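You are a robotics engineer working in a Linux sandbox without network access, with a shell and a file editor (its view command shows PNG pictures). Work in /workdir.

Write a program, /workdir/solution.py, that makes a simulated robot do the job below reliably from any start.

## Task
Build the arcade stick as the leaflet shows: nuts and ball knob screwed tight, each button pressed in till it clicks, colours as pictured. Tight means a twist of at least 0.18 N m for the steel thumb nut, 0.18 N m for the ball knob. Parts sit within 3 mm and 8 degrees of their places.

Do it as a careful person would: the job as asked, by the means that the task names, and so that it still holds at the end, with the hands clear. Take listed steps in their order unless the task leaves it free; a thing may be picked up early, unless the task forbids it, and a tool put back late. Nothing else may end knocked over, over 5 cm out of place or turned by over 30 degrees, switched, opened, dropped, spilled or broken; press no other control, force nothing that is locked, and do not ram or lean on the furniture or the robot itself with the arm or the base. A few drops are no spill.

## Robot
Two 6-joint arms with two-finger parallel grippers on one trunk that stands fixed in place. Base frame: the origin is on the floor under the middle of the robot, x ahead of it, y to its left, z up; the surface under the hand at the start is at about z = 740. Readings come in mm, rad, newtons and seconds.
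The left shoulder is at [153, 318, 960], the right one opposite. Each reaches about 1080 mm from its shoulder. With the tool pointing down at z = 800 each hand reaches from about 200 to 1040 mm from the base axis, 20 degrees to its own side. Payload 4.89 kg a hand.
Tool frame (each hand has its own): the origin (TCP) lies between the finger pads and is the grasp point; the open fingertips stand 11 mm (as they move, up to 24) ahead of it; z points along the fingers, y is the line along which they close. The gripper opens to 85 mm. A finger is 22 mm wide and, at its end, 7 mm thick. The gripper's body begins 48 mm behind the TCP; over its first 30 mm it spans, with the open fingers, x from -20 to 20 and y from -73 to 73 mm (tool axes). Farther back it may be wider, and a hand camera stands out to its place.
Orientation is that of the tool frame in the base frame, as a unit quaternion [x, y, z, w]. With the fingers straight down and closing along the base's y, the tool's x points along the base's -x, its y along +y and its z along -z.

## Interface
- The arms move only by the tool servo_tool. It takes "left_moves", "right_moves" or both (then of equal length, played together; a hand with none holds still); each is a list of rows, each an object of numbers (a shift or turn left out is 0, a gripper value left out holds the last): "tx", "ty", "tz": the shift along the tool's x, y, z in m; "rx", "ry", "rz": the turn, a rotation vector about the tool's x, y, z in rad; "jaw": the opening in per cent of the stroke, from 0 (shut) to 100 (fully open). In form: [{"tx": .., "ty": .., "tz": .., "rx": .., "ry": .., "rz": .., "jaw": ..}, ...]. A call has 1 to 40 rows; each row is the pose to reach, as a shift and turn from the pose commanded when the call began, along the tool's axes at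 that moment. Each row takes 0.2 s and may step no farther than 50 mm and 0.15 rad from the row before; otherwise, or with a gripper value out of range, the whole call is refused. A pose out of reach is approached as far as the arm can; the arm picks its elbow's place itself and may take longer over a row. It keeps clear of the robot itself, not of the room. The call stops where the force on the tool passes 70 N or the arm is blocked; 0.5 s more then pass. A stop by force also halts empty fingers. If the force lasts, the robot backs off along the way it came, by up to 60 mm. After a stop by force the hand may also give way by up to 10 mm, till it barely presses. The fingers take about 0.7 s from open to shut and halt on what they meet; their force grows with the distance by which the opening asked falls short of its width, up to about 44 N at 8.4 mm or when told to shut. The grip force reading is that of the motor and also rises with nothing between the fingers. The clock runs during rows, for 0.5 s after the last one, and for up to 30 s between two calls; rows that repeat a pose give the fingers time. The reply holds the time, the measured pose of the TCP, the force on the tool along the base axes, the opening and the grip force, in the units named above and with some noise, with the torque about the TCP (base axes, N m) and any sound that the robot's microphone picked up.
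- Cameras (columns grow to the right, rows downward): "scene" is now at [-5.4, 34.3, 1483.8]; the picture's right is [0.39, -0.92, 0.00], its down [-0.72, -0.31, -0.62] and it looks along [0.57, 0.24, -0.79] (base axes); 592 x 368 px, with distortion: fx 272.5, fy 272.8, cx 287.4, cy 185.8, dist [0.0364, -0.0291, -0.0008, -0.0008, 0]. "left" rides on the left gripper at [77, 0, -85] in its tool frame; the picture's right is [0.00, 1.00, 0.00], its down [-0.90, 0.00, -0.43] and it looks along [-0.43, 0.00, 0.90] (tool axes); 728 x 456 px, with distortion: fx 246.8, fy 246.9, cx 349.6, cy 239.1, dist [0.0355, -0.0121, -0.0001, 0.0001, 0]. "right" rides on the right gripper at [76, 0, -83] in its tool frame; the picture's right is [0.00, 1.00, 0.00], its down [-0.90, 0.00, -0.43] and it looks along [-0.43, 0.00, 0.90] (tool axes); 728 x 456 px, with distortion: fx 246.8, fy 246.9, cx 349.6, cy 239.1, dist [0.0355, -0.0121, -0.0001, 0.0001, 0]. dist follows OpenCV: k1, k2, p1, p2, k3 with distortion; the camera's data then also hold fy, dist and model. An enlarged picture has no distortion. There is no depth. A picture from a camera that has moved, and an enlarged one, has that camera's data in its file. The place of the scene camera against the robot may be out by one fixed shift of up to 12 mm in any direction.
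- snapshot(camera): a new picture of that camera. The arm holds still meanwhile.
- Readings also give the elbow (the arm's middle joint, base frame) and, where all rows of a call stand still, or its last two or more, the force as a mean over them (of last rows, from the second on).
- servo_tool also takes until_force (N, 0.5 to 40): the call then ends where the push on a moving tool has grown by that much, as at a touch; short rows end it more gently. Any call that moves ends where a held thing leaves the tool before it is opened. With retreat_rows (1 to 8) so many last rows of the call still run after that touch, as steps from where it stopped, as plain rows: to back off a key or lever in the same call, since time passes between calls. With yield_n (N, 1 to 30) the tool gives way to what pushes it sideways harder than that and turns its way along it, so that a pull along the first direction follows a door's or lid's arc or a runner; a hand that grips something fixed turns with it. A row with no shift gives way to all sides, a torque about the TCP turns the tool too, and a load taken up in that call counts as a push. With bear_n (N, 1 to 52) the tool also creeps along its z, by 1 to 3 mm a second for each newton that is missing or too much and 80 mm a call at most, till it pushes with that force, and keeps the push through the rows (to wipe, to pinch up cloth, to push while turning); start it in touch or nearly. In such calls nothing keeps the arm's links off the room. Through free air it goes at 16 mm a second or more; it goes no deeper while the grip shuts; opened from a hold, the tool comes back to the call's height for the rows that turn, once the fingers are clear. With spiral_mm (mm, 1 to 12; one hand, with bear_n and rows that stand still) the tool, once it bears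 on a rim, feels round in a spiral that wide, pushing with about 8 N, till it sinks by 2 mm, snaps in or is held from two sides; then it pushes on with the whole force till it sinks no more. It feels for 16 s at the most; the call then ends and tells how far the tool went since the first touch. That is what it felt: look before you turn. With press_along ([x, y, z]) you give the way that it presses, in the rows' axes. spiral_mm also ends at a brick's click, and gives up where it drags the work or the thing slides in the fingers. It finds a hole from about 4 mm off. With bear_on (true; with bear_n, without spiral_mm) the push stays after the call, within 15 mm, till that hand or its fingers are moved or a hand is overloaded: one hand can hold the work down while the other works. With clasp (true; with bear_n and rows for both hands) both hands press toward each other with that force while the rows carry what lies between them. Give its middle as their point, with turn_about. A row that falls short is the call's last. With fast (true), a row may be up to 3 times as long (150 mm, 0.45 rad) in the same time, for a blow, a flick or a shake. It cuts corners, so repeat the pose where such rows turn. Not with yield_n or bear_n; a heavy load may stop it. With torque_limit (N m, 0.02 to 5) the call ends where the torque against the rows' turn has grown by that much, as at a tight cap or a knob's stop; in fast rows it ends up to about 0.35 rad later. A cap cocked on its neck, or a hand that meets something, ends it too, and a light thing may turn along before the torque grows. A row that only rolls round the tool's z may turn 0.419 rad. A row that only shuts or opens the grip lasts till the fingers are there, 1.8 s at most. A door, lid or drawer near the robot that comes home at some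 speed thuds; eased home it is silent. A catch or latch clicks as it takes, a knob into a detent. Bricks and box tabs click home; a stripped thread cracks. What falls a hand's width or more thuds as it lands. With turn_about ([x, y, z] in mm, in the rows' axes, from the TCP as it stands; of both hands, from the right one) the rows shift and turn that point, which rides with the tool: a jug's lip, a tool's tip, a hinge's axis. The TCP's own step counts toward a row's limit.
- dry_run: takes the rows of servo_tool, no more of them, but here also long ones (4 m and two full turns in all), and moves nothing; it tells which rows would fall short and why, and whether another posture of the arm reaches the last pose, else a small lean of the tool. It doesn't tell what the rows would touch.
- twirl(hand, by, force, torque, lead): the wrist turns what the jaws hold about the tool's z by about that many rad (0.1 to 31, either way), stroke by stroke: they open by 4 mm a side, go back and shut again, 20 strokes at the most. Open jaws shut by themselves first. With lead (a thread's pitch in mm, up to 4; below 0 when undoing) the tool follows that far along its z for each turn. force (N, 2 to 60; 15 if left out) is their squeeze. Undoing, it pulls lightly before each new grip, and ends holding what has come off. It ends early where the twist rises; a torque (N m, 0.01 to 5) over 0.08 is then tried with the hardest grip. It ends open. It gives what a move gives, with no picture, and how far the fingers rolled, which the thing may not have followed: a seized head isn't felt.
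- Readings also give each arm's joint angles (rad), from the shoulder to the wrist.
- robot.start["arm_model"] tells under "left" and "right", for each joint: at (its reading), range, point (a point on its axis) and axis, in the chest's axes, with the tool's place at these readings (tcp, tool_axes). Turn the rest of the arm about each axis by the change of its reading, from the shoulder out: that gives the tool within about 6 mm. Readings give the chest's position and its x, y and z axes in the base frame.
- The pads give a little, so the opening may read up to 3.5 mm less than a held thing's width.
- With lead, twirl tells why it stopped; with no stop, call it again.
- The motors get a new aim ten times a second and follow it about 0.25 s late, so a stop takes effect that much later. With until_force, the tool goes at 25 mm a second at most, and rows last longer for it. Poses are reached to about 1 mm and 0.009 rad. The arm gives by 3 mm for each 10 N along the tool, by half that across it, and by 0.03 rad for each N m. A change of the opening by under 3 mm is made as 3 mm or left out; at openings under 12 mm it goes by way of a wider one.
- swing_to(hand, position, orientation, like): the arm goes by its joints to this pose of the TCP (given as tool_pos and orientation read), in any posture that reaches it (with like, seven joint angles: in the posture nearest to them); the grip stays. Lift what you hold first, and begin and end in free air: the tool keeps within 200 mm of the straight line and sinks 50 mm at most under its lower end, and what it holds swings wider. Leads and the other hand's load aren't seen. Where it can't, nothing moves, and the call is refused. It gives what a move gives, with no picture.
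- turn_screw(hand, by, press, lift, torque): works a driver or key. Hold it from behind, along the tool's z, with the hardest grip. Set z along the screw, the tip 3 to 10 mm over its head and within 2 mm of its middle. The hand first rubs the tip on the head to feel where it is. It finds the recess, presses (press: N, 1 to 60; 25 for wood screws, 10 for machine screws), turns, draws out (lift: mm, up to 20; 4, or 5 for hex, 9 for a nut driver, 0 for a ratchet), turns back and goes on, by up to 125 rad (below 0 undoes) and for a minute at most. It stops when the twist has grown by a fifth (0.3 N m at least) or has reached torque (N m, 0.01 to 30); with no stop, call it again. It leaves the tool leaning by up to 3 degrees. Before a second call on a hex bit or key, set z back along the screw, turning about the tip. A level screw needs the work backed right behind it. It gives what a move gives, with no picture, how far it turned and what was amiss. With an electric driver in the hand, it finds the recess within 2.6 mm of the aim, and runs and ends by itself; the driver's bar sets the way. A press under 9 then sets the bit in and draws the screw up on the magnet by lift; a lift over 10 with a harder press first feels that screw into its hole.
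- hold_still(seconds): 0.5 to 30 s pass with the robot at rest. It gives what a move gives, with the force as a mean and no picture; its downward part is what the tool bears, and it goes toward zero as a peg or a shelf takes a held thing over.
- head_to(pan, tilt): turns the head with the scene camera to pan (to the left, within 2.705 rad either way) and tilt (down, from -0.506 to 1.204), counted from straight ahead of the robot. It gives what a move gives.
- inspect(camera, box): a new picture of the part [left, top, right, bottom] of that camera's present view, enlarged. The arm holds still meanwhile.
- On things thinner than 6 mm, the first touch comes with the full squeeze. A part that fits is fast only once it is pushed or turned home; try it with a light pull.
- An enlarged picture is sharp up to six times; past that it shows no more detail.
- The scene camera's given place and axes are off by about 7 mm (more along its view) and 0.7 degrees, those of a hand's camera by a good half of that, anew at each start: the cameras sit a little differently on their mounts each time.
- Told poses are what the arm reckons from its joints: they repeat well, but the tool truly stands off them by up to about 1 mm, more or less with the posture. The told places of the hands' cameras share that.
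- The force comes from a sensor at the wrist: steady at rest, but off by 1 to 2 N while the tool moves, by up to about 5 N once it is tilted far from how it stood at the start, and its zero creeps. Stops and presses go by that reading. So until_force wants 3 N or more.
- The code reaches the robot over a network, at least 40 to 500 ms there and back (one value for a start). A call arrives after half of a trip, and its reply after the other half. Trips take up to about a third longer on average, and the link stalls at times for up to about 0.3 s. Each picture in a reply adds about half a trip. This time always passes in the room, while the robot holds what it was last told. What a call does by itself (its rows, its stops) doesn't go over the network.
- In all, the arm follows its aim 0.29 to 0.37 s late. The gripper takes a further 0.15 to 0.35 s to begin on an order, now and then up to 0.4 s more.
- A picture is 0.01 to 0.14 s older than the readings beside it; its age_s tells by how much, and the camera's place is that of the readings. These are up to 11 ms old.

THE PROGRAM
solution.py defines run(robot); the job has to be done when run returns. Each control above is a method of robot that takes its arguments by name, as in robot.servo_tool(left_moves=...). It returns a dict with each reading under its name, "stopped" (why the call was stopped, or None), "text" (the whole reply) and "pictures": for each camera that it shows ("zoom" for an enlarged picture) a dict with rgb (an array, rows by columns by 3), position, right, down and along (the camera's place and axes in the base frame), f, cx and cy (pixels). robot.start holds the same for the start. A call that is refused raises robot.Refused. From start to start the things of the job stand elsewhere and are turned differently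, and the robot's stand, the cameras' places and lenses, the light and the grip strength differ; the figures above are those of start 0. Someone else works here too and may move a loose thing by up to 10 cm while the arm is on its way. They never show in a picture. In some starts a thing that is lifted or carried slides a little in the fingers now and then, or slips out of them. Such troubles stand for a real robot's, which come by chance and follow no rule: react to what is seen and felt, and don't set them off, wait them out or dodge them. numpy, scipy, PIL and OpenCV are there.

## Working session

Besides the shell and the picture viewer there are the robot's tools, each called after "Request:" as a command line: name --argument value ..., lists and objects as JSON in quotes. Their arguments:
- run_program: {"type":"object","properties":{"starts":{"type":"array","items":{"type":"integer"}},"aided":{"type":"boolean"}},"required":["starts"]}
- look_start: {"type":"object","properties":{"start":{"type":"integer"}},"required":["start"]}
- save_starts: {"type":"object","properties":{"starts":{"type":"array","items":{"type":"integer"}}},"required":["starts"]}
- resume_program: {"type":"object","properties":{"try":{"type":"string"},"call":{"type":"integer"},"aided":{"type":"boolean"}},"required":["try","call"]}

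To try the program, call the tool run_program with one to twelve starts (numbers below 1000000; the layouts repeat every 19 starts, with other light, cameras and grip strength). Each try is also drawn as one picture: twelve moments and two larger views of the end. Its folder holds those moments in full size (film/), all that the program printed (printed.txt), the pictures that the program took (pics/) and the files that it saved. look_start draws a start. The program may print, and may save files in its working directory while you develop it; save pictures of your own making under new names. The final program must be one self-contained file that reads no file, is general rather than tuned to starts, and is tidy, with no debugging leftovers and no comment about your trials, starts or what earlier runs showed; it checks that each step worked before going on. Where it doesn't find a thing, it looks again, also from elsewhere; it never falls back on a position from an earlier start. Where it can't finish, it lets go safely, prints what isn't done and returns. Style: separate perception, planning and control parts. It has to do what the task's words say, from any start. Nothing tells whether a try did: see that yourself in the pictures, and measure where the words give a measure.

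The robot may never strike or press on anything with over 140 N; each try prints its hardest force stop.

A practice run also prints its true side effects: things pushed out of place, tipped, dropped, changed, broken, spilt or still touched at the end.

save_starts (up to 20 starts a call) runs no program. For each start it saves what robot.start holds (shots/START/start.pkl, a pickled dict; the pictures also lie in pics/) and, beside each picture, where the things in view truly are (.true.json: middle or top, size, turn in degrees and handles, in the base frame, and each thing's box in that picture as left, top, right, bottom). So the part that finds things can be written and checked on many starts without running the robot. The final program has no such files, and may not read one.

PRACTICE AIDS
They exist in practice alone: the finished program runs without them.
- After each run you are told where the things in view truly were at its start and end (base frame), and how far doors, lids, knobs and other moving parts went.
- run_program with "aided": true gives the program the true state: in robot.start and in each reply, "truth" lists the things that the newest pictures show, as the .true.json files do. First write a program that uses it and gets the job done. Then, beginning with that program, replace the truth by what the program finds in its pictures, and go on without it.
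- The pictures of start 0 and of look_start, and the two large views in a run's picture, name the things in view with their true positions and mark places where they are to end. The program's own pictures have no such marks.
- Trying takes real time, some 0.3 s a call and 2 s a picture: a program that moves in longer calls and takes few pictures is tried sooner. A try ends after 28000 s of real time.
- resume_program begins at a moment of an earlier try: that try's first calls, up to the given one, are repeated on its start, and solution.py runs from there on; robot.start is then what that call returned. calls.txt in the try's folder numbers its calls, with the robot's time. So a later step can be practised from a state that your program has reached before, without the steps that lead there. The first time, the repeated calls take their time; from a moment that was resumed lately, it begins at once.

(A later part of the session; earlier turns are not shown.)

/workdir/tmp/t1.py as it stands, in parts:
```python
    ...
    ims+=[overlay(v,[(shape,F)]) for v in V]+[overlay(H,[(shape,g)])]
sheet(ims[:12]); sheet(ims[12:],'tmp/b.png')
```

```bash
cd /workdir; cmp solution.py runs/027_start1055/solution.py && echo same-file
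python3 - <<'E'
s=open('tmp/check22.py').read()
new='''D={1048:"570 387 782 9;L479 368 804;S479 368 815;D479 368 802;N472 414 807;N486 323 808;K478 368 846;B565 390 793;R604 408 794;Y607 362 795;G568 344 793;G686 415 797;Y644 415 796;R647 368 796;B689 369 797;W637 464 795",
1049:"562 494 785 -90;L556 587 810;S556 586 821;D556 586 807;N510 586 813;N602 587 813;K556 587 852;B566 498 797;R578 458 797;Y532 461 797;G572 375 797;G520 502 797;Y578 417 797;R532 420 797;B526 379 797;W628 458 797",
1050:"459 297 782 -97;L463 389 807;S462 389 818;D462 388 805;N509 383 814;N417 394 808;K460 389 849;B462 300 794;R419 227 791;Y464 217 794;G454 177 793;G417 310 791;Y424 268 792;R469 258 794;B409 187 791;W514 211 797",
1051:"579 402 780 163;L667 380 810;S666 380 821;D667 380 807;N680 424 814;N654 336 813;K665 380 851;B479 469 787;R538 397 790;Y555 440 791;G598 440 793;G462 426 786;Y499 409 788;R516 452 789;B581 397 792;W485 361 787",
1052:"612 394 785 -90;L607 486 810;S607 486 821;D606 486 807;N652 486 813;N560 486 813;K607 486 852;B616 398 797;R582 320 797;Y582 361 797;G622 275 797;G570 402 797;Y628 316 797;R628 357 797;B576 279 797;W678 316 797",
1053:"762 344 785 -90;L757 436 810;S757 436 821;D757 436 807;N803 436 813;N711 436 813;K757 436 852;B766 348 797;R732 270 797;Y778 266 797;G772 225 797;G720 352 797;Y732 311 797;R778 307 797;B726 229 797;W828 225 797",
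1054:"712 394 785 -90;L707 486 810;S707 486 821;D706 486 807;N661 486 813;N753 486 813;K707 486 852;B716 398 797;R682 320 797;Y728 316 797;G722 275 797;G670 402 797;Y682 361 797;R728 357 797;B676 279 797;W778 357 797",
1055:"625 458 782 -48;L557 523 802;S556 523 813;D556 523 800;N524 492 804;K555 524 844;B675 349 798;R652 384 796;Y624 414 794;G588 436 792;G711 377 799;Y688 412 798;R661 442 796;B624 464 793;W753 415 801;W725 445 799",
1056:"661 444 785 -90;L656 536 810;S656 536 821;D656 537 807;N610 536 813;N702 537 813;K656 536 852;B626 329 797;R632 370 797;Y678 367 797;G672 325 797;G619 452 797;Y632 411 797;R678 408 797;B665 448 797;W728 408 797",
1057:"649 345 781 29;L569 296 802;S568 296 813;D569 297 800;N591 256 807;N547 337 804;K566 296 844;B642 347 793;R727 354 797;Y709 397 796;G747 411 799;G661 304 794;Y691 335 795;R673 377 794;B766 369 800;W649 421 793",
1058:"712 344 785 -90;L706 436 810;S706 436 821;D706 436 807;N661 436 813;N753 436 813;K706 436 852;B716 348 797;R728 307 797;Y728 266 797;G670 352 797;G722 225 797;Y682 311 797;R682 270 797;B676 229 797;W778 225 797",
1059:"508 312 782 -32;L426 357 803;S425 357 813;D426 357 800;N451 396 807;N402 318 805;K424 357 844;B585 221 798;R554 248 796;Y582 284 797;G478 281 792;G613 257 799;Y519 269 794;R547 306 796;B506 318 793;W643 305 801"}
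'''
open('tmp/check27.py','w').write(s[:s.index('D={')]+new+s[s.index('K=dict'):])
import cv2,glob,numpy as np
B=[]
for s in range(1048,1060):
    f=sorted(glob.glob(f'runs/027_start{s}/film/*.png'))[-1]; im=cv2.imread(f)[50:270,110:420].copy(); cv2.putText(im,str(s),(5,20),0,0.7,(0,255,255),2); B.append(im)
cv2.imwrite('tmp/b.png',np.vstack([np.hstack(B[i:i+4]) for i in range(0,12,4)]))
E
python3 tmp/check27.py; grep -c "open(\|pickle\|truth\|imwrite" solution.py
```

```text
same-file
1048 n 15 worst 0.8 mm (G) case tilt 1.6
1049 n 15 worst 0.7 mm (L) case tilt 0.1
1050 n 15 worst 1.4 mm (D) case tilt 3.7
1051 n 15 worst 0.9 mm (N) case tilt 3.1
1052 n 15 worst 0.6 mm (N) case tilt 0.0
1053 n 15 worst 0.0 mm (B) case tilt 0.0
1054 n 15 worst 0.9 mm (D) case tilt 0.0
1055 n 15 worst 1.7 mm (D) case tilt 3.2
1056 n 15 worst 0.8 mm (D) case tilt 0.1
1057 n 15 worst 1.1 mm (D) case tilt 3.1
1058 n 15 worst 0.5 mm (N) case tilt 0.2
1059 n 15 worst 0.9 mm (S) case tilt 2.9
0
```

View /workdir/tmp/b.png

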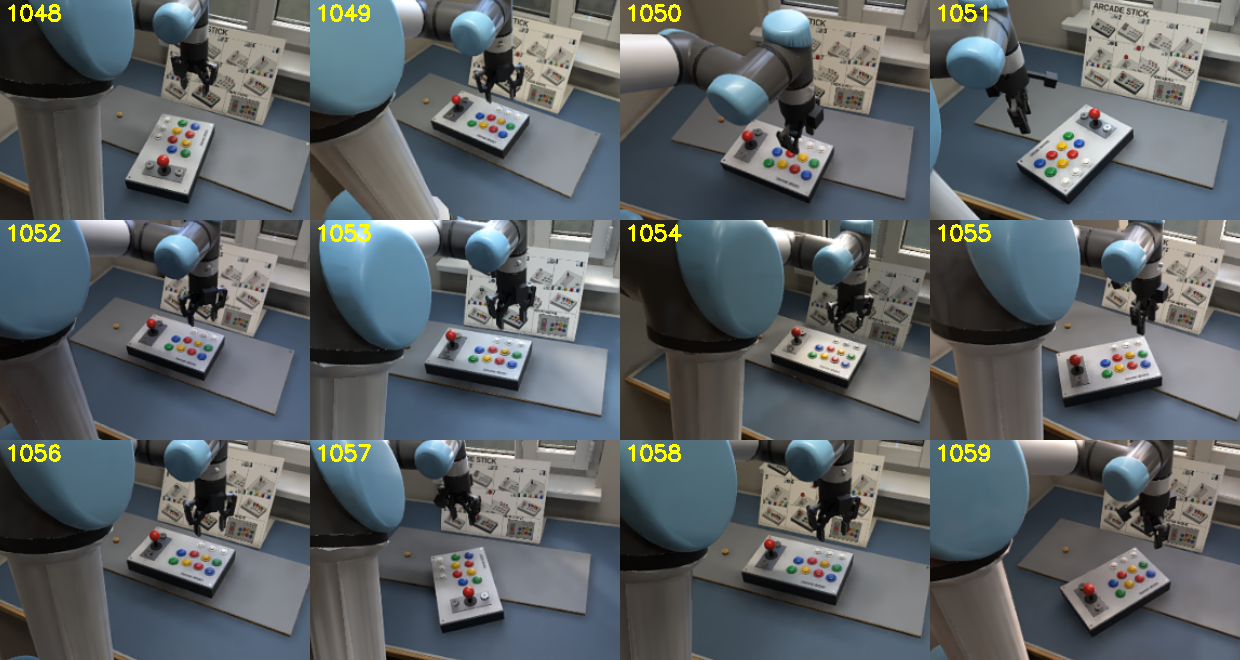

